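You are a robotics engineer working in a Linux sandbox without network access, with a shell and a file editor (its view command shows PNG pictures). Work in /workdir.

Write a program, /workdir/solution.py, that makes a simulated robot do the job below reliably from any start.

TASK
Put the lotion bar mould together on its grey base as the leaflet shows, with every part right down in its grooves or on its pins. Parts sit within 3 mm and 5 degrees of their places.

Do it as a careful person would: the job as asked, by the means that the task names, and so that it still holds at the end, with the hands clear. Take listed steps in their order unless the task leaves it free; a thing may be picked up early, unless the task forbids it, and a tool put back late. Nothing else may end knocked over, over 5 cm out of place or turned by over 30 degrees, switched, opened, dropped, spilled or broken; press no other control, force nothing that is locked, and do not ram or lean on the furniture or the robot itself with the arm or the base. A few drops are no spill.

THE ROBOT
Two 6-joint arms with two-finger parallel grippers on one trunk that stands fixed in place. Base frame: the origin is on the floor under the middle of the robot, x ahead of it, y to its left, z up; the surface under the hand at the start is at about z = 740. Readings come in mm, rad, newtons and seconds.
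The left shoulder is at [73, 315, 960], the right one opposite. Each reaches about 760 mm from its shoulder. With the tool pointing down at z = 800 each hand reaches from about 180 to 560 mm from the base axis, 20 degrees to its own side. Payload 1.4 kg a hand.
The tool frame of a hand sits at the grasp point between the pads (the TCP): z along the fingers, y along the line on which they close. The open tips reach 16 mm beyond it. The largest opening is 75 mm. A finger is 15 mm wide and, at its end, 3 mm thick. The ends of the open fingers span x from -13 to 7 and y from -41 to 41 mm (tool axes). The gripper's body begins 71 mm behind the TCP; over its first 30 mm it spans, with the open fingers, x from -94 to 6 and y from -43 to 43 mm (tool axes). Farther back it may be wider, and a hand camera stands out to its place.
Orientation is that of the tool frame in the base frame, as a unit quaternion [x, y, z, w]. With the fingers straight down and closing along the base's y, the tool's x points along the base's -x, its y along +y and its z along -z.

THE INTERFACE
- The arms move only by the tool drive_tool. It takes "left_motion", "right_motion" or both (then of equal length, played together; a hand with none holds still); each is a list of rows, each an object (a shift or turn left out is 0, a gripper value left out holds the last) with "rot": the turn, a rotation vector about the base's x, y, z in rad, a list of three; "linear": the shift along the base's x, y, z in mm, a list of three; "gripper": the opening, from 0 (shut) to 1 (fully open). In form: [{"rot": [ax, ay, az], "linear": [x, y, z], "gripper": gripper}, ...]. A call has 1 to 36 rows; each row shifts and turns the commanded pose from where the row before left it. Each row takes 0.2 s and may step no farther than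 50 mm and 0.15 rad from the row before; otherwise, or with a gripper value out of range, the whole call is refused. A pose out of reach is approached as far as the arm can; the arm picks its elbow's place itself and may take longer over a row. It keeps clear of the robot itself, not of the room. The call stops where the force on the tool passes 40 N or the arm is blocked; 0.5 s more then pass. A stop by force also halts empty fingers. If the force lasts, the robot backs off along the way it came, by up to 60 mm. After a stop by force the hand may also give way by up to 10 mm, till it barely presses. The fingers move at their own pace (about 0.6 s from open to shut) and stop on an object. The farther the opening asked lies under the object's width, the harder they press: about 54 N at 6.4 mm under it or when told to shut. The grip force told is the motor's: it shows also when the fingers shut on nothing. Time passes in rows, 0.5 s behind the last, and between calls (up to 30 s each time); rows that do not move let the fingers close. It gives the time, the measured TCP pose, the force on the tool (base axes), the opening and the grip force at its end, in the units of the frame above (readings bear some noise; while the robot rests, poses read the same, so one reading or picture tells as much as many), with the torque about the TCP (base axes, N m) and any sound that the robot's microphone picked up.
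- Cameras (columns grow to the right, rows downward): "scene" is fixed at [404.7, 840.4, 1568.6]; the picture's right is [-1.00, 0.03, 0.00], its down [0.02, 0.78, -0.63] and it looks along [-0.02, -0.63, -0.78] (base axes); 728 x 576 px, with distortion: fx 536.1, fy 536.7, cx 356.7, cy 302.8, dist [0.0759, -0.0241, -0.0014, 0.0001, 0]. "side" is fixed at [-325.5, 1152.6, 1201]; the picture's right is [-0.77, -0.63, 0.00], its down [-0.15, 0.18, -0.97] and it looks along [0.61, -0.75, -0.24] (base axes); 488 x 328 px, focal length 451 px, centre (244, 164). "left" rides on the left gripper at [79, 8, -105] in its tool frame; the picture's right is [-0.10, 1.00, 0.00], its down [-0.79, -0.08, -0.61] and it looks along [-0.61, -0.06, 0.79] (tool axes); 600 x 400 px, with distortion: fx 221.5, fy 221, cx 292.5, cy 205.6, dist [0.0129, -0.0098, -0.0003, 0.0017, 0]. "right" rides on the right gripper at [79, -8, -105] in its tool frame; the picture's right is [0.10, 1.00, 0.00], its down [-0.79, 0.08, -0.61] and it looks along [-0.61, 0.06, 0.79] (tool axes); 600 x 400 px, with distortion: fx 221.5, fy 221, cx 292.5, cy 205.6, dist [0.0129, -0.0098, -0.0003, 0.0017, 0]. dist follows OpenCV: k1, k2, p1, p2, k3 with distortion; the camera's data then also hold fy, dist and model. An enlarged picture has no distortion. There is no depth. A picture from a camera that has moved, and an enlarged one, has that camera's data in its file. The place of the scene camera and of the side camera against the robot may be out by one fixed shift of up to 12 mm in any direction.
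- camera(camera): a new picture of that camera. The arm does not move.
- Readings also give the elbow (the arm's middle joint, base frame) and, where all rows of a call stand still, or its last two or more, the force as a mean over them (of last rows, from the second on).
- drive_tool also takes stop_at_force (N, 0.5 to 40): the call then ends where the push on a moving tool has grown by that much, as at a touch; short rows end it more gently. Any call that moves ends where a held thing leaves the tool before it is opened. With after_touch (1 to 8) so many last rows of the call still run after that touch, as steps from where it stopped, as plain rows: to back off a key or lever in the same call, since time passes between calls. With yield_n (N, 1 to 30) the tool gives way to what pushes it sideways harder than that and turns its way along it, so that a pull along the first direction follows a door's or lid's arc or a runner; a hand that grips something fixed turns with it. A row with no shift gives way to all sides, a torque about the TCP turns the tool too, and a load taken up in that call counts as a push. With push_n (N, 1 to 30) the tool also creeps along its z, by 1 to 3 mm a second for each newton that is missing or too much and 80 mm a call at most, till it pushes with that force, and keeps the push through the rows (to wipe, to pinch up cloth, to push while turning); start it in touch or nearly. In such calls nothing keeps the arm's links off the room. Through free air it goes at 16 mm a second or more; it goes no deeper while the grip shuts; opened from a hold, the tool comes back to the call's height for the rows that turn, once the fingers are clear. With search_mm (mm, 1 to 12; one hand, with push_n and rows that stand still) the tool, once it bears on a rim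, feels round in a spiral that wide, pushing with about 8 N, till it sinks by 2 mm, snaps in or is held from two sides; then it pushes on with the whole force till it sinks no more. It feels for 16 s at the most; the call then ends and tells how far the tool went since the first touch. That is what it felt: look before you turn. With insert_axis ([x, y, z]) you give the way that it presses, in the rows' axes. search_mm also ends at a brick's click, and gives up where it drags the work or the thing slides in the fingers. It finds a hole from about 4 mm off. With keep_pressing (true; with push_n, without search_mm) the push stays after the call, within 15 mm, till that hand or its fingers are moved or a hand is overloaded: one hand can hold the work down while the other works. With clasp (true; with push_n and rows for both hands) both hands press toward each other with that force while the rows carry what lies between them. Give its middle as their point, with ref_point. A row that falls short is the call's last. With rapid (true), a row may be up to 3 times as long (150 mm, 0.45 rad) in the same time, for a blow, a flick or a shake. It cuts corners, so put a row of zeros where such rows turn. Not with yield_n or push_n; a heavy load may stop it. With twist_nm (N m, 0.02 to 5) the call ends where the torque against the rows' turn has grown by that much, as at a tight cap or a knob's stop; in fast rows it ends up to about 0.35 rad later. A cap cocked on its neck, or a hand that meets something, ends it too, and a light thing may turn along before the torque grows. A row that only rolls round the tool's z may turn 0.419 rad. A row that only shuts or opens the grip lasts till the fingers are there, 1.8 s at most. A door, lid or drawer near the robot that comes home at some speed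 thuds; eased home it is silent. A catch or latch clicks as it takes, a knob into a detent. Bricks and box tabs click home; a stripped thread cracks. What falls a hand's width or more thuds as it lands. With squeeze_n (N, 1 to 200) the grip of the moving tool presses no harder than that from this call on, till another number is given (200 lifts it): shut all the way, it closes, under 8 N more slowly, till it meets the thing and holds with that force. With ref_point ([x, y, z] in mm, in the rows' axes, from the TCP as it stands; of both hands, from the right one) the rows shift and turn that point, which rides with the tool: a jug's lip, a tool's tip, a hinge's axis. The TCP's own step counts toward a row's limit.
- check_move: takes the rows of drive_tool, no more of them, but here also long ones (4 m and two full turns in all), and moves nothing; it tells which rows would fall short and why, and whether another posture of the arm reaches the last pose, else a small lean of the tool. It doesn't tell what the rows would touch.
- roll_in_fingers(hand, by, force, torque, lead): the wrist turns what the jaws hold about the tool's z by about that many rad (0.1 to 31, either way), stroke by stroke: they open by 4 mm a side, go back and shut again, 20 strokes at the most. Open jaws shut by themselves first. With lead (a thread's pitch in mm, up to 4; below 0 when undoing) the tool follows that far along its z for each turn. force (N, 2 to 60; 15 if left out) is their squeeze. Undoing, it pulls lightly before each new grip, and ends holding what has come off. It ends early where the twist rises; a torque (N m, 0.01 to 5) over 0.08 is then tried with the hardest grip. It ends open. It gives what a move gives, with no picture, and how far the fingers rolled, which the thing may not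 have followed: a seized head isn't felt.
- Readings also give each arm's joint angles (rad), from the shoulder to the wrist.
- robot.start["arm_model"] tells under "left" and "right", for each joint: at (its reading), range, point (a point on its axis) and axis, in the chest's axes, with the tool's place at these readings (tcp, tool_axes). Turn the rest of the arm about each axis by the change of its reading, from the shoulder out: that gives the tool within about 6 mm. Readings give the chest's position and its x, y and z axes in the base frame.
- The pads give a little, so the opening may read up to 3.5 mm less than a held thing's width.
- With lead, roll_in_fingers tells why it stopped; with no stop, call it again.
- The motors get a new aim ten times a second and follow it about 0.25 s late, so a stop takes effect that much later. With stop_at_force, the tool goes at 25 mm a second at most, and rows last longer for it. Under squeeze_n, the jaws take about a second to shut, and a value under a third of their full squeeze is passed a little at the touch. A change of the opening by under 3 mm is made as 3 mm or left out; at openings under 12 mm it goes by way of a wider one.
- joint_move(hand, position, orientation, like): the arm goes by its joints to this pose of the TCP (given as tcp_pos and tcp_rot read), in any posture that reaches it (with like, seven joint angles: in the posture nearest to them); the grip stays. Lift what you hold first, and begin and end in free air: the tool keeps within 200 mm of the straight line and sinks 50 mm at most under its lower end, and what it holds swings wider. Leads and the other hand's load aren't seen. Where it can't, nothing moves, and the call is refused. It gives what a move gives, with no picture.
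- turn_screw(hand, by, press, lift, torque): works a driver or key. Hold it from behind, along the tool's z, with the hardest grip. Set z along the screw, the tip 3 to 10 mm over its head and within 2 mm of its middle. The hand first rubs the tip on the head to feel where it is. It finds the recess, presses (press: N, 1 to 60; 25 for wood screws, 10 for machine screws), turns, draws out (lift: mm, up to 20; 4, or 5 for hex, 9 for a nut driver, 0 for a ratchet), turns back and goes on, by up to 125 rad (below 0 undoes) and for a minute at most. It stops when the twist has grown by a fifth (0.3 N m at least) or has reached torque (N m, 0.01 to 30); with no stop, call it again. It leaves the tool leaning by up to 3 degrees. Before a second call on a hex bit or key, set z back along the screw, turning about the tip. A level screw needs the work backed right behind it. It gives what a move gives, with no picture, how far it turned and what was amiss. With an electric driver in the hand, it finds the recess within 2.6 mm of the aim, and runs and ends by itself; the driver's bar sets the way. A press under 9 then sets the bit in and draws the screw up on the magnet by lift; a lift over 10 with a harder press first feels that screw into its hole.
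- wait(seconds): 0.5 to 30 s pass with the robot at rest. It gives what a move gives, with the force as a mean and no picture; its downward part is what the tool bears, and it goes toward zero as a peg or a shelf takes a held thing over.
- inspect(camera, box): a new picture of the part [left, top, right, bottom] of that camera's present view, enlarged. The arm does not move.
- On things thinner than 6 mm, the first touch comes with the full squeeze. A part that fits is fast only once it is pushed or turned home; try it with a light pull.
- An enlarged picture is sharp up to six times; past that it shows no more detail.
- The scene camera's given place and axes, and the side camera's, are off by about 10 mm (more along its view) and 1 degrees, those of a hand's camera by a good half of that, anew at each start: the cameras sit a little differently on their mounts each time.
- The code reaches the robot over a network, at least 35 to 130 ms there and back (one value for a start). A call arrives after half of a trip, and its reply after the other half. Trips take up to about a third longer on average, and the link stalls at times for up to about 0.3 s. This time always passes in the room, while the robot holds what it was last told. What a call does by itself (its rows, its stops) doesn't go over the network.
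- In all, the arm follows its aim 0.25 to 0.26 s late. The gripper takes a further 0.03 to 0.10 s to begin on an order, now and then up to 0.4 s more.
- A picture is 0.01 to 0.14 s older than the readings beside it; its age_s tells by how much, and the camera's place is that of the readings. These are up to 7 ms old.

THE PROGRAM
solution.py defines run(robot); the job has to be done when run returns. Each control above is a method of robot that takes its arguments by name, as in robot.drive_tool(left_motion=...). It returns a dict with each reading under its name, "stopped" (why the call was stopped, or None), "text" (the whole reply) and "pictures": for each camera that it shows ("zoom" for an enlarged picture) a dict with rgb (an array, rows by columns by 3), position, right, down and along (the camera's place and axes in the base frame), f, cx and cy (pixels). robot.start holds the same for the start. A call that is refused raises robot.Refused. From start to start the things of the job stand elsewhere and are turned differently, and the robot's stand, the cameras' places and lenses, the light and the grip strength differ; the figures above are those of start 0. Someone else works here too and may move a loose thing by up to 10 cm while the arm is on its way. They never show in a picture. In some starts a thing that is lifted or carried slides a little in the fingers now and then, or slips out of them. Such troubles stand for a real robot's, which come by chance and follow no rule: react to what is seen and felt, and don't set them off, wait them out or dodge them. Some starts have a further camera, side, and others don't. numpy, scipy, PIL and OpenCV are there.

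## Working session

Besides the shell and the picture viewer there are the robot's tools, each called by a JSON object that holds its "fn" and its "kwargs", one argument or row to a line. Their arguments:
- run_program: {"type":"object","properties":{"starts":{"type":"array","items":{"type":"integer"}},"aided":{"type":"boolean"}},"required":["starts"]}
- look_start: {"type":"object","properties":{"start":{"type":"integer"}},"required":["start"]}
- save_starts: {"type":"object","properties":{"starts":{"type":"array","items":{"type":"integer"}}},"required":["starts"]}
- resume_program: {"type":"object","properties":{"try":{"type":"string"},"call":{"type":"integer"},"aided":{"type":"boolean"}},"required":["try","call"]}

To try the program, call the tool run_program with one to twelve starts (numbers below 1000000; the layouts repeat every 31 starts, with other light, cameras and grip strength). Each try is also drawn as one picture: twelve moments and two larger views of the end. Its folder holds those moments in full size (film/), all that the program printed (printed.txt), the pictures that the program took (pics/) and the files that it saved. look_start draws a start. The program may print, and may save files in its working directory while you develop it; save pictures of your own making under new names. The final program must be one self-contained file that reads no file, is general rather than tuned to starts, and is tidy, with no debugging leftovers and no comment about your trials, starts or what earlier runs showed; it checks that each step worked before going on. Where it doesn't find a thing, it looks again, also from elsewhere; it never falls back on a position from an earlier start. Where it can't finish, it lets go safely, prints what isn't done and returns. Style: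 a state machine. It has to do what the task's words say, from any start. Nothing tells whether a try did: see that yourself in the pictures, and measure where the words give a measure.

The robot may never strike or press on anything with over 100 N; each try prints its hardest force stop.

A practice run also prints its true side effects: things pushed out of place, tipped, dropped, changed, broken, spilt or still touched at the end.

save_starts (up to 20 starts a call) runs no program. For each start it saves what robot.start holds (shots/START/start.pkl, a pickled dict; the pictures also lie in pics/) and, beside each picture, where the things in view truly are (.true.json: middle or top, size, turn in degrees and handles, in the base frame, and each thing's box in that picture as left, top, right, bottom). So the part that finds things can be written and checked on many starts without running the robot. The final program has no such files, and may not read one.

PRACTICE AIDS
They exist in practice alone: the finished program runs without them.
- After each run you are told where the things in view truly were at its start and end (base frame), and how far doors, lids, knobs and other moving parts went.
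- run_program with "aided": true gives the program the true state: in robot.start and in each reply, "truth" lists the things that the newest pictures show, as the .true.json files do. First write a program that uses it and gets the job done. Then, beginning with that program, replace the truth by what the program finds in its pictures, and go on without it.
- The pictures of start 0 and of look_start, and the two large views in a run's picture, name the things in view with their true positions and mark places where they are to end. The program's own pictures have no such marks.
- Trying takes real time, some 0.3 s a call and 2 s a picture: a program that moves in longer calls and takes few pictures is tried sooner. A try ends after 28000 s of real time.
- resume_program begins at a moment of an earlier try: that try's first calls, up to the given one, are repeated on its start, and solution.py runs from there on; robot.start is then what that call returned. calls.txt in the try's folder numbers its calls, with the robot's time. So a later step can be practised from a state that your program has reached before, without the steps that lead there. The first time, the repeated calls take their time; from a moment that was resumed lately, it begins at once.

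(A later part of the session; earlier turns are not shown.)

View /workdir/pics/m0.png

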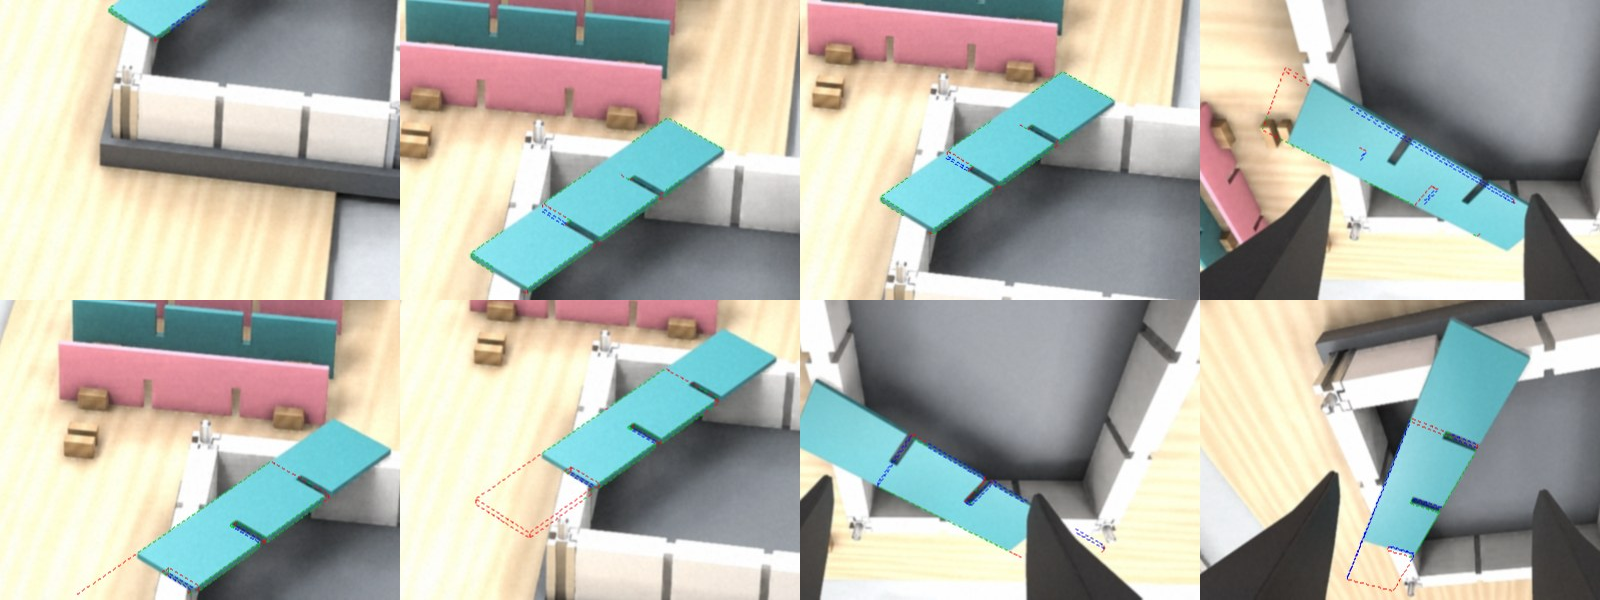

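```bash
cd /workdir; cat dev/cfg.json; wc -l src/*.py; ls runs | tail -5
```

```text
{"hook":"/workdir/dev/hook_slip.py","slip":{"post":0.45,"divider":0.6,"bar":0.7},"roll":0.2}
   251 src/a_geometry.py
    67 src/b_kin.py
   183 src/c_vision.py
   248 src/d_filter.py
   199 src/e_arm.py
   427 src/f_scene.py
   288 src/g_plan.py
   416 src/h_skills.py
   306 src/i_machine.py
  2385 total
032_start3
032_start4
032_start6
032_start7
032_start8
```

```bash
cd /workdir; cat src/a_geometry.py src/b_kin.py src/g_plan.py
```

```text
"""Puts the lotion bar mould together: posts, walls, teal dividers, pink dividers, lock bars.

The hand cameras do all the sensing. Edge models of the kit are fitted to their pictures,
and one Kalman filter holds the poses of all parts along with the errors of both arms.
A state machine (class Assembly, at the end) plans, picks, fits and checks part after part.
Lengths are in mm; angles are in rad, or in degrees where a name or a docstring says so.
"""
import contextlib
import copy
import functools
import itertools
from collections import namedtuple

import cv2
import numpy as np
from scipy.spatial import cKDTree
from scipy.spatial.transform import Rotation

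DEG = np.pi / 180


class Trouble(Exception):
    """A step did not work; the state machine decides what to do about it."""


# ------------------------------------------------------------------ rigid motions (4 x 4)

def pose(position=(0, 0, 0), turn=(0, 0, 0)):
    result = np.eye(4)
    result[:3, :3] = cv2.Rodrigues(np.array(turn, float))[0]
    result[:3, 3] = position
    return result


def shift(x=0.0, y=0.0, z=0.0):
    return pose((x, y, z))


def turned(x=0.0, y=0.0, z=0.0):
    """A turn by a rotation vector given in degrees."""
    return pose(turn=(x * DEG, y * DEG, z * DEG))


def inverse(motion):
    result = np.eye(4)
    result[:3, :3] = motion[:3, :3].T
    result[:3, 3] = -motion[:3, 3] @ motion[:3, :3]
    return result


def apply(motion, points):
    return np.asarray(points, float) @ motion[:3, :3].T + motion[:3, 3]


def turn_of(motion):
    return cv2.Rodrigues(np.ascontiguousarray(motion[:3, :3]))[0].ravel()


def angle_of(motion):
    return np.linalg.norm(turn_of(motion))


def heading_of(motion):
    """The direction of the x axis seen from above, in degrees."""
    return np.arctan2(motion[1, 0], motion[0, 0]) / DEG


def blend(first, second, share):
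    step = inverse(first) @ second
    return first @ pose(step[:3, 3] * share, turn_of(step) * share)


def gap_between(first, second, points):
    """How far apart two poses put some points, at the most."""
    return np.linalg.norm(apply(first, points) - apply(second, points), axis=-1).max()


def skew(v):
    return np.array([[0, -v[2], v[1]], [v[2], 0, -v[0]], [-v[1], v[0], 0]])


def adjoint(motion):
    """Carries a twist (shift, turn) from a frame's own axes into those of its surroundings."""
    result = np.zeros((6, 6))
    result[:3, :3] = result[3:, 3:] = motion[:3, :3]
    result[:3, 3:] = skew(motion[:3, 3]) @ motion[:3, :3]
    return result


def angle_about(axis, first, second):
    return np.arctan2(axis @ skew(first) @ second, first @ second - (first @ axis) * (second @ axis))


def spread(mm, degrees):
    """Standard deviations of a twist; each argument is one number or three."""
    return np.r_[np.broadcast_to(mm, 3), np.broadcast_to(degrees, 3) * DEG]


# ------------------------------------------------------------------ the kit
# A part's frame lies in the middle of its underside, with x along it and z up.

TABLE_HEIGHT, BOARD_HEIGHT = 740.0, 9.0
BASE_HALF, BASE_TOP = 102.0, 20.0
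SOCKET_AT, SOCKET_HALF, SOCKET_FLOOR = 87.0, 8.6, 8.0
POST_HALF, POST_TOP, PIN_TOP, PIN_RADIUS = 7.9, 54.0, 67.0, 3.1
WALL_HALF, WALL_HEIGHT, GROOVE_AT = 7.9, 42.0, 27.0
RIM = BASE_TOP + WALL_HEIGHT
BEVEL = 0.22  # rounded edges show this far inside the faces


def box(x, y, z):
    """Lower and upper corner from three ranges; a single number r stands for (-r, r)."""
    return np.array([sorted(r) if np.ndim(r) else (-r, r) for r in (x, y, z)], float).T


def prism_edges(outline, low, high):
    edges = []
    for a, b in zip(outline, np.roll(outline, -1, 0)):
        edges += [[(*a, high), (*b, high)], [(*a, low), (*a, high)], [(*a, low), (*b, low)]]
    return edges


def box_edges(corners):
    (x0, y0, z0), (x1, y1, z1) = corners
    return prism_edges([(x0, y0), (x1, y0), (x1, y1), (x0, y1)], z0, z1)


def ring_edges(x, radius, z):
    points = [(x + radius * np.cos(a), radius * np.sin(a), z) for a in np.linspace(0, 2 * np.pi, 13)]
    return [[a, b] for a, b in zip(points, points[1:])]


def mirrored(quarter):
    """A whole outline from its part in the first quadrant."""
    quarter = np.array(quarter, float)
    return np.r_[quarter, (quarter * (-1, 1))[::-1], -quarter, (quarter * (1, -1))[::-1]]


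class Shape:
    """Edges to look for in pictures, and boxes that fill the solid."""

    def __init__(self, name, edges, boxes, headings=(0, 180), two_sided=False):
        self.name = name
        self.edges = np.array(edges, float).reshape(-1, 2, 3)
        self.boxes = np.array(boxes, float).reshape(-1, 2, 3)
        points = np.r_[self.edges, self.boxes].reshape(-1, 3)
        self.low, self.high = points.min(0), points.max(0)
        self.middle = (self.low + self.high) / 2
        self.axis = np.eye(3)[(self.high - self.low).argmax()]
        self.upside_down = shift(z=2 * self.middle[2]) @ turned(180)
        self.symmetries = [turned(z=heading) for heading in headings]
        self.symmetries += [turn @ self.upside_down for turn in self.symmetries] * two_sided
        self.corners = np.array(list(itertools.product(*zip(self.low, self.high))))
        reach = np.maximum((self.high - self.low) / 2 - 7, 0)
        self.core = self.middle + list(itertools.product(*(np.linspace(-r, r, int(r / 4) + 1) for r in reach)))

    def edges_from(self, eye):
        """The edges, along with the outline of a post's round pin as it shows to an eye."""
        if self is not POST:
            return self.edges
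        aside = PIN_RADIUS * np.array([-eye[1], eye[0]]) / (np.linalg.norm(eye[:2]) + 1e-9)
        return np.r_[self.edges, [[(*side, POST_TOP + 0.5), (*side, PIN_TOP - 1.4)] for side in (aside, -aside)]]


SIGNS = list(itertools.product((-1, 1), repeat=2))
QUARTER_TURNS = (0, 90, 180, 270)


def base_shape():
    inner, outer = SOCKET_AT - SOCKET_HALF, SOCKET_AT + SOCKET_HALF
    height = (BEVEL, BASE_TOP - BEVEL)
    edges = box_edges(box(BASE_HALF, BASE_HALF, height))
    for sx, sy in SIGNS:
        edges += box_edges(box((sx * inner, sx * outer), (sy * inner, sy * outer), (SOCKET_FLOOR, height[1])))
    boxes = [box(BASE_HALF, BASE_HALF, (0, SOCKET_FLOOR)), box(inner, BASE_HALF, height),
             box(BASE_HALF, inner, height)]
    for s in (-1, 1):
        lip = (s * outer, s * BASE_HALF)
        boxes += [box(lip, BASE_HALF, height), box(BASE_HALF, lip, height)]
    return Shape("base", edges, boxes, QUARTER_TURNS)


def post_shape():
    half, core, height = POST_HALF, 3.07, (BEVEL, POST_TOP - BEVEL)
    corner = [(core, core, 0), (half, core, 0), (half, half, 0), (core, half, 0), (core, core, 0)]
    outline = [point[:2] for quarter in QUARTER_TURNS for point in apply(turned(z=quarter), corner)]
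    edges = prism_edges(outline, *height) + ring_edges(0, 1.75, PIN_TOP) + ring_edges(0, PIN_RADIUS, PIN_TOP - 1.4)
    boxes = [box(core, core, height), box(2.2, 2.2, (BEVEL, PIN_TOP - 1.4))]
    boxes += [box((sx * core, sx * half), (sy * core, sy * half), height) for sx, sy in SIGNS]
    return Shape("corner post", edges, boxes, QUARTER_TURNS)


def wall_shape():
    tip, end, tongue, web, height = 82.25, 78.35, 2.27, 4.37, (BEVEL, WALL_HEIGHT - BEVEL)
    near, far = GROOVE_AT - 2.65, GROOVE_AT + 2.65
    outline = mirrored([(tip, tongue), (end, tongue), (end, WALL_HALF), (far, WALL_HALF), (far, web),
                        (near, web), (near, WALL_HALF)])
    boxes = [box(tip, tongue, height), box(end, web, height), box(near, WALL_HALF, height),
             box((far, end), WALL_HALF, height), box((-far, -end), WALL_HALF, height)]
    return Shape("wall", prism_edges(outline, *height), boxes, two_sided=True)


def divider_shape(name, slots_up):
    end, half, near, far = 81.85, 1.95, GROOVE_AT - 2.7, GROOVE_AT + 2.7
    back, slot, lip = (BEVEL, 20.45, WALL_HEIGHT - BEVEL) if slots_up else (WALL_HEIGHT - BEVEL, 21.55, BEVEL)
    side = [(end, back), (end, lip), (far, lip), (far, slot), (near, slot), (near, lip)]
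    outline = side + [(-x, z) for x, z in side[::-1]]
    edges = np.array(prism_edges(outline, -half, half))[:, :, [0, 2, 1]]
    boxes = [box(end, half, (back, slot))]
    boxes += [box(x, half, (back, lip)) for x in (near, (far, end), (-far, -end))]
    return Shape(name, edges, boxes)


def bar_shape():
    solid = box(97.9, 8.87, (BEVEL, 10 - BEVEL))
    holes = [edge for x in (-SOCKET_AT, SOCKET_AT) for z in solid[:, 2] for edge in ring_edges(x, 4.6, z)]
    return Shape("lock bar", box_edges(solid) + holes, [solid], two_sided=True)


BASE, POST, WALL, BAR = base_shape(), post_shape(), wall_shape(), bar_shape()
TEAL, PINK = divider_shape("teal divider", True), divider_shape("pink divider", False)

# Where the board's holders take the parts; the board's frame lies under the base's middle.
STOWED = ([(POST, shift(x, y)) for y in (344, 392) for x in (-28, 28)]
          + [(WALL, shift(y=147 + 49 * i)) for i in range(4)]
          + [(shape, shift(y=-147 - 48 * i)) for i, shape in enumerate((TEAL, PINK, TEAL, PINK))]
          + [(BAR, shift(0, y, 8.4)) for y in (-341, -391)])


def board_shape():
    solids = [box((-159.7, 129.3), 419.3, (-BOARD_HEIGHT, 0)), box(45.7, (326.3, 409.6), (0, 8.75))]
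    for shape, place in STOWED:
        y = place[1, 3]
        if shape in (TEAL, PINK):
            solids += [box((sx * 50.8, sx * 68.8), (y + sy * 2.5, y + sy * 9.8), (0, 11.75)) for sx, sy in SIGNS]
        elif shape is BAR:
            solids += [box((s * 55.3, s * 64.5), (y - 12.7, y + 12.7), (0, 8.4)) for s in (-1, 1)]
    return Shape("board", [edge for solid in solids for edge in box_edges(solid)], solids, (0,))


BOARD = board_shape()

# The leaflet's steps: the shape of the part, and its seats in the base's frame.
ACROSS = turned(z=90)
STEPS = [
    (POST, [shift(sx * SOCKET_AT, sy * SOCKET_AT, SOCKET_FLOOR) for sx, sy in SIGNS]),
    (WALL, [turned(z=side) @ shift(0, SOCKET_AT, BASE_TOP) for side in QUARTER_TURNS]),
    (TEAL, [shift(s * GROOVE_AT, 0, BASE_TOP) @ ACROSS for s in (1, -1)]),
    (PINK, [shift(0, s * GROOVE_AT, BASE_TOP) for s in (1, -1)]),
    (BAR, [shift(s * SOCKET_AT, 0, RIM) @ ACROSS for s in (1, -1)]),
]


# ------------------------------------------------------------------ arm kinematics

class Kinematics:
    """One arm: a yaw joint, three parallel pitch joints, and a wrist of two crossing axes."""

    JOINTS = [0, 1, 3, 4, 5, 6]

    def __init__(self, model, chest):
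        self.home = np.array(model["at"])[self.JOINTS]
        self.limits = np.array(model["range"])[self.JOINTS]
        self.points = apply(chest, model["point"])[self.JOINTS]
        axes = (np.array(model["axis"]) @ chest[:3, :3].T)[self.JOINTS]
        self.axes = axes / np.linalg.norm(axes, axis=1)[:, None]
        self.tool = chest @ pose(model["tcp"], turn_of(np.array(model["tool_axes"]).T))
        self.wrist = self.points[4] + self.axes[4] * ((self.points[5] - self.points[4]) @ self.axes[4])
        self.upper, self.fore = self.points[2] - self.points[1], self.points[3] - self.points[2]
        self.straight = self.home[2] - angle_about(self.axes[2], self.upper, self.fore)

    def _joint(self, index, change):
        motion = pose(turn=self.axes[index] * change)
        motion[:3, 3] = self.points[index] - motion[:3, :3] @ self.points[index]
        return motion

    def forward(self, joints):
        """The tool's pose, and its twist for a unit turn of each joint."""
        motion, screws = np.eye(4), np.zeros((6, 6))
        for index, change in enumerate(joints - self.home):
            axis = motion[:3, :3] @ self.axes[index]
            screws[:, index] = np.r_[skew(apply(motion, self.points[index])) @ axis, axis]
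            motion = motion @ self._joint(index, change)
        return motion @ self.tool, screws

    def skeleton(self, joints):
        """The middles of the joints, from the foot to the wrist."""
        motions = itertools.accumulate(map(self._joint, range(5), joints - self.home), np.matmul, initial=np.eye(4))
        return np.array([apply(motion, point) for motion, point in zip(motions, self.points)])

    def solve(self, tool):
        """Joint angles for a pose of the tool, elbow up; None if the arm is too short."""
        motion = tool @ inverse(self.tool)
        foot, pitch_axis = self.points[0], self.axes[1]
        yaw = angle_about(self.axes[0], self.wrist - foot, apply(motion, self.wrist) - foot)
        motion = self._joint(0, -yaw) @ motion
        pointing = motion[:3, :3] @ self.axes[5]
        pitch = angle_about(pitch_axis, self.axes[5], pointing)
        pitched = pose(turn=pitch_axis * pitch)[:3, :3]
        rest = pitched.T @ motion[:3, :3]
        swing = angle_about(self.axes[4], self.axes[5], rest @ self.axes[5])
        roll = angle_about(self.axes[5], rest.T @ self.axes[4], self.axes[4])
        span = apply(motion, self.wrist) + pitched @ (self.points[3] - self.wrist) - self.points[1]
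        upper, fore = np.linalg.norm(self.upper), np.linalg.norm(self.fore)
        cosine = (span @ span - upper ** 2 - fore ** 2) / (2 * upper * fore)
        if abs(cosine) >= 1:
            return None
        elbow = self.straight + np.arccos(cosine) - self.home[2]
        bent = self.upper + pose(turn=pitch_axis * elbow)[:3, :3] @ self.fore
        shoulder = angle_about(pitch_axis, bent, span)
        return self.home + (yaw, shoulder, elbow, pitch - shoulder - elbow, swing, roll)

    def margin(self, joints):
        """Degrees left to the nearest joint limit, a straight elbow counting as one."""
        if joints is None:
            return -np.inf
        to_limits = np.minimum(joints - self.limits[:, 0], self.limits[:, 1] - joints)
        return min(to_limits.min(), (joints[2] - self.straight - 15 * DEG) / 2) / DEG


# ------------------------------------------------------------------ grasps

# For fitting each shape: the height of the fingertips on it, and where along it they may take hold.
GRIP_HEIGHT = {POST: 33.0, WALL: 22.0, TEAL: 25.0, PINK: 27.0, BAR: -4.0}
GRIP_SPOTS = {POST: (-2.0,), WALL: (-14, -40, -58, 2), TEAL: (-14, -40, -58, 2), PINK: (-3, 3),
              BAR: (-14, -32, 2)}
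LEANS = (12, 18, 24, 29, 5, -3, -12)

# local: the tool in the part's frame; width: of the part between the fingers; depth: how far they reach down it
Grasp = namedtuple("Grasp", "cost local width depth kind")


def tool_at_tip(tip, lean):
    """The tool with its fingertips at a frame, leaning by so many degrees to point along its x."""
    return tip @ turned(y=180 - lean) @ shift(-1.8, 0, -FINGERTIP)


def tip_of(tool):
    return apply(tool, (1.8, 0, FINGERTIP))


def retreat(tool):
    """The steepest way up that keeps a part between the fingers."""
    way = np.array([0, 0, 1.0]) - tool[2, 1] * tool[:3, 1]
    return way / np.linalg.norm(way)


def stands(shape, place):
    return max((place @ relabel)[2, 2] for relabel in shape.symmetries) > np.cos(9 * DEG)


@functools.cache
def fitting_grasps(shape):
    """Grasps from above, across the thickness, with the camera over one end."""
    grasps = []
    for (index, relabel), spot, lean in itertools.product(enumerate(shape.symmetries), GRIP_SPOTS[shape], LEANS):
        grasps.append(Grasp(0.1 * abs(spot - GRIP_SPOTS[shape][0]) + 0.012 * (lean - LEANS[0]) ** 2,
                            relabel @ tool_at_tip(shift(spot, 0, GRIP_HEIGHT[shape]), lean),
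                            2 * shape.high[1], shape.high[2] - GRIP_HEIGHT[shape], (index, lean > 15)))
    return sorted(grasps, key=lambda grasp: grasp.cost)


def rescue_grasps(shape, place):
    """Grasps across any two long faces of a part."""
    size, up, grasps = shape.high - shape.low, place[2, :3], []
    middle, spots = ((0, 0, POST_TOP / 2), (0, -10, 10, -18, 18)) if shape is POST else (shape.middle, range(-72, 73, 12))
    for across, top in itertools.permutations(np.flatnonzero(shape.axis == 0)):
        if abs(up[across]) > 0.92:
            continue
        full = min(size[top] - 0.6, 22)
        depths = (full + 4, full) if full < 10 else (full, 0.7 * full, 6.0)
        for sense, spot, depth, lean in itertools.product((1, -1), spots, depths, (0, 10, 20, 29, 38, -10, -20, -28)):
            x, z = sense * shape.axis, np.copysign(1, up[top]) * np.eye(3)[top]
            frame = pose(middle, turn_of(np.c_[x, np.cross(z, x), z]))
            tip = shift(spot, 0, size[top] / 2 - depth + PAD_HALF * abs(np.sin(lean * DEG)))
            cost = 12 + 0.03 * abs(spot) + 0.004 * (lean - 5) ** 2 + 30 / depth + 8 * up[across] ** 2
            kind = (across, sense, np.sign(lean - 5) * (1 + (lean > 25)) if shape is POST else int(spot / 40))
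            grasps.append(Grasp(cost, frame @ tool_at_tip(tip, lean), size[across], depth, kind))
    return sorted(grasps, key=lambda grasp: grasp.cost)


def askew(shape, grasp, tilt):
    """The tool of a grasp, rolled about the part's length: shutting the fingers rolls the part after it."""
    pivot = shift(*apply(grasp.local, (0, 0, FINGERTIP - grasp.depth / 2)))
    return pivot @ turned(*tilt * shape.axis) @ inverse(pivot) @ grasp.local


@functools.cache
def gripper_points(side, width):
    """Points all over the fingers, the gripper's underside and the camera."""
    points = [(79, 8 * side, -105) + 15 * np.array(list(itertools.product((-1, 0, 1), repeat=3))),
              np.array(list(itertools.product(range(-94, 9, 10), range(-50, 51, 10), (-54,))))]
    for z in np.arange(FINGERTIP, -55, -4):
        back, inner, outer = (np.interp(-z, -FINGER[:, 0], column) for column in FINGER.T[1:])
        xs = np.linspace(min(back, -PAD_HALF), PAD_HALF, int((PAD_HALF - back) / 4) + 3)
        points.append([(x, sign * (width / 2 + y), z) for x in xs for y in (inner, outer) for sign in (-1, 1)])
    return np.concatenate(points)


def strain(arm, tools, slack=0.0):
    """A cost that grows as the poses come near the limits of the arm."""
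    margin = np.inf
    for tool in tools:
        margin = min(margin, arm.kinematics.margin(arm.kinematics.solve(tool)))
        if margin < 1 - 3 * slack:
            return np.inf
    return max(0.0, 20 - margin) ** 2 / 12


# ------------------------------------------------------------------ planning

# A pick starts a part on its way to a seat. A move is what the hand does next with the part that
# it holds: "fit" it, "set_down" at a rest, or "hand_over" from a pose of the tool to another grasp.
Pick = namedtuple("Pick", "cost part arm grasp approach opening seat", defaults=[None] * 6)
Move = namedtuple("Move", "cost state goal relabel grasp", defaults=[None] * 4)


def cheapest(*options):
    return min(options, key=lambda option: option.cost)


class Planner:
    """Finds hands and grasps that bring a part to one seat, in reach and clear of all else.

    A thorough planner also takes parts askew, lays them flat, and hands them from hand to hand.
    """

    CARRY_HEIGHT, RUN_UP = 92.0, 70.0
    REST_COST, HAND_OVER_COST = 22.0, 35.0

    def __init__(self, scene, seat, thorough):
        self.scene, self.seat, self.thorough = scene, seat, thorough
        self.known = {}

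    def _once(self, method, *arguments):
        key = (method.__name__, *((a.round(3) + 0.0).tobytes() if isinstance(a, np.ndarray) else a for a in arguments))
            self.known[key] = method(*arguments)

    def holding(self, arm, part, tool, opening, least=1.5, slack=0.0):
        """The cost of bringing a tool to a pose at a part, at least so many mm clear of the rest."""
        rise = max(0.0, self.CARRY_HEIGHT + 15 - tip_of(self.scene.on_board(tool))[2])
        cost = strain(arm, (tool, shift(z=rise) @ tool), slack) if tool[2, 2] < -0.3 else np.inf
        if cost == np.inf:
            return cost
        points, way = apply(tool, gripper_points(arm.side, opening)), retreat(tool)
        gap = self.scene.clearance(points, [part])
        if gap < least - slack:
            return np.inf
        gap = min(gap + 4, self.scene.clearance(np.r_[points + 5 * way, points + 16 * way], [part]))
        return np.inf if gap < least - slack else cost + max(0.0, 6 - gap) ** 2

    def seating(self, arm, part, local, slack=0.0):
        """The move that fits a part, if it is held from above and across its thickness."""
        shape, base = part.shape, self.scene.base.pose()
        for relabel in shape.symmetries:
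            hold = inverse(relabel) @ local
            if max(hold[0, 0], hold[2, 2]) < -0.78 and tip_of(hold)[0] < 25:
                if shape is BAR:
                    hold = shift(z=max(0.0, 4 - tip_of(hold)[2])) @ hold
                goals = [self.seat @ turn for turn in shape.symmetries if turn[2, 2] > 0]
                return cheapest(*(Move(self.holding(arm, part, base @ goal @ hold, 2 * shape.high[1] + 8, 1.5, slack),
                                       "fit", goal, relabel) for goal in goals))
        return Move(np.inf)

    def meetings(self, giver):
        """Poses over the board in which a hand can offer a part to the other, with their costs."""
        found, (board_x, _, board_z) = [], self.scene.board.pose()[:3, 3]
        for back, y, tilt, bearing, roll in itertools.product((140, 80), (-70, 70), (45, 30, 60), range(-30, 151, 30),
                                                              range(0, 360, 30)):
            tip = shift(board_x - back, y, board_z + 150) @ turned(z=-giver.side * bearing)
            tool = tool_at_tip(tip @ turned(y=-tilt) @ turned(z=roll), 0)
            found.append((strain(giver, [tool]), tool))
        return sorted((entry for entry in found if entry[0] < 8), key=lambda entry: entry[0])

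    def hand_over(self, giver, part, local, width):
        """The best way to pass a part to a grasp of the other hand that can fit it."""
        taker, best = self.scene.other(giver), Move(np.inf)
        fingers = cKDTree(apply(local, gripper_points(giver.side, width + 14)))
        for grasp in fitting_grasps(part.shape):
            cost = self.HAND_OVER_COST + grasp.cost + self._once(self.seating, taker, part, grasp.local).cost
            way = [grasp.local @ shift(z=-back) for back in (0, 25, self.RUN_UP)]
            points = np.concatenate([apply(tool, gripper_points(taker.side, grasp.width + 18)) for tool in way])
            if cost > best.cost - 3 or fingers.query(points, distance_upper_bound=12)[0].min() < 12:
                continue
            for offer, tool in self._once(self.meetings, giver):
                place = tool @ inverse(local)
                tools = [place @ way[0], place @ way[2]]
                if cost + offer < best.cost - 1 and tools[0][2, 2] < -0.45 and self.is_high(part.shape, place):
                    total = cost + offer + strain(taker, tools)
                    if total < best.cost and self.room(giver, tool, tools) > 45:
                        best = Move(total, "hand_over", tool, None, grasp)
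        return best

    def room(self, giver, offer, tools):
        """The least room between the arms, with the taker at its tools and the giver on its way from an offer to its side."""
        taker = self.scene.other(giver)
        postures = np.linspace(giver.solve(offer), giver.solve(giver.aside), 12)[:7]
        return min(giver.gap_to(taker, joints, other) for other in map(taker.solve, tools) for joints in postures)

    def is_high(self, shape, place):
        return apply(self.scene.on_board(place), shape.corners)[:, 2].min() > self.CARRY_HEIGHT

    def rests(self, part):
        """Free places where a part can wait for another grasp."""
        scene, shape = self.scene, part.shape
        base, board = scene.base.pose(), scene.board.pose()
        spots = [base @ shift(x, y, BASE_TOP) for x in (-40, 10) for y in (-45, 0, 45)]
        attitudes = [np.eye(4)]
        if self.thorough:
            spots += [board @ shift(x, y) for x in (-100, -20) for y in (-250, -170, 170, 250)]
            attitudes += [turned(90), turned(-90)] * (shape is not BAR)
        places = [base @ shift(x, 0, RIM) @ ACROSS for x in (-48, 0, 48)] if shape is BAR else []
        for spot, heading, attitude in itertools.product(spots, range(0, 180, 45), attitudes):
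            corners = apply(attitude, shape.corners)
            places.append(spot @ turned(z=heading) @ shift(*-corners.mean(0)[:2], -corners[:, 2].min()) @ attitude)
        outline = np.concatenate([np.linspace(*edge, 20) for edge in np.array(box_edges((shape.low, shape.high)))])
        return [place for place in places if scene.clearance(apply(place, outline) + (0, 0, 9), [part]) > 8]

    def grasps(self, part, place):
        """All hands and grasps for a part at a place, the likeliest first."""
        upright = stands(part.shape, place)
        grasps = fitting_grasps(part.shape) * int(upright)
        if self.thorough or not upright or part.shape is BAR:
            grasps = grasps + rescue_grasps(part.shape, place)
        return [(arm, grasp) for grasp in grasps if (place @ grasp.local)[2, 2] < -0.3 for arm in self.scene.arms]

    def take(self, part, place, arm, grasp):
        """The best way to set the open fingers around a part for one grasp."""
        best, upright = Pick(np.inf), stands(part.shape, place)
        tilts = (0, 11, -11, 22, -22) if self.thorough and (part.shape is WALL or not upright) else (0,)
        for tilt, play in itertools.product(tilts, (14, 8)):
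            cost, sine = grasp.cost + 0.5 * (14 - play) + 0.8 * abs(tilt), abs(np.sin(tilt * DEG))
            if cost < best.cost and grasp.width * sine < 0.5 * grasp.depth:
                approach, opening = askew(part.shape, grasp, tilt), grasp.width + 1.2 * sine * grasp.depth + play
                cost += self.holding(arm, part, place @ approach, opening, 1.5 if grasp.depth > 14 else 0.3)
                best = cheapest(best, Pick(cost, part, arm, grasp, approach, opening, self.seat))
        return best

    def variety(self, part, place):
        """The best pick of each kind."""
        picks = {}
        for arm, grasp in self.grasps(part, place):
            known = picks.get((arm, grasp.kind), Pick(np.inf))
            if grasp.cost < known.cost - 2:
                picks[arm, grasp.kind] = cheapest(known, self.take(part, place, arm, grasp))
        return sorted((pick for pick in picks.values() if pick.cost < np.inf), key=lambda pick: pick.cost)

    def direct(self, part, place):
        """The best pick at a place that needs no rest on its way."""
        best = Pick(np.inf)
        for arm, grasp in self.grasps(part, place):
            onward = self._once(self.seating, arm, part, grasp.local).cost if grasp.cost < best.cost else np.inf
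            if grasp.cost + onward < best.cost:
                pick = self.take(part, place, arm, grasp)
                best = cheapest(best, pick._replace(cost=pick.cost + onward))
        for pick in self._once(self.variety, part, place) if self.thorough and best.cost > self.HAND_OVER_COST else []:
            if pick.cost + self.HAND_OVER_COST < best.cost - 5:
                move = self._once(self.hand_over, pick.arm, part, pick.grasp.local, pick.grasp.width)
                best = cheapest(best, pick._replace(cost=pick.cost + move.cost))
        return best

    def landings(self, arm, part, local, width, slack=0.0):
        """The moves that bring a held part to a rest, each with that rest."""
        to_base = inverse(self.scene.base.pose())
        for place, relabel in itertools.product(self._once(self.rests, part), part.shape.symmetries):
            cost = self.REST_COST + self.holding(arm, part, place @ relabel @ local, width + 8, 0.2, slack)
            yield Move(cost, "set_down", to_base @ place @ relabel), place

    def resting(self, arm, part, local, width, bound, slack=0.0):
        """The best move to a rest from which the part can be fitted, if it costs less than a bound."""
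        options, best = [], Move(np.inf)
        for move, place in self.landings(arm, part, local, width, slack):
            flat = not stands(part.shape, place)
            if flat or part.shape not in (TEAL, PINK):
                options.append((move.cost + self.HAND_OVER_COST * flat, move, place))
        for least, move, place in sorted(options, key=lambda option: option[0]):
            if least >= min(bound, best.cost - 8):
                break
            best = cheapest(best, move._replace(cost=move.cost + self._once(self.direct, part, place).cost))
        return best

    def anywhere(self, arm, part, local, width):
        """The easiest move to a rest, whatever may come after."""
        return cheapest(Move(np.inf), *(move for move, _ in self.landings(arm, part, local, width, 1.0)))

    def pick(self, parts):
        """The best start for bringing one of the parts to the seat."""
        best = cheapest(*(self.direct(part, part.pose()) for part in parts))
        if best.cost > self.REST_COST:
            picks = [pick for part in parts for pick in self._once(self.variety, part, part.pose())]
            for pick in sorted(picks, key=lambda pick: pick.cost):
                if pick.cost + self.REST_COST < best.cost - 8:
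                    move = self.resting(pick.arm, pick.part, pick.grasp.local, pick.grasp.width, best.cost - pick.cost)
                    best = cheapest(best, pick._replace(cost=pick.cost + move.cost))
        return best

    def onward(self, arm, part, local, width):
        """The best next move for a part as it has come to lie in the fingers."""
        best = self.seating(arm, part, local, 1.0)
        if best.cost > self.REST_COST + 25:
            if self.thorough:
                best = cheapest(best, self.hand_over(arm, part, local, width))
            best = cheapest(best, self.resting(arm, part, local, width, best.cost, 1.0))
        return best
```

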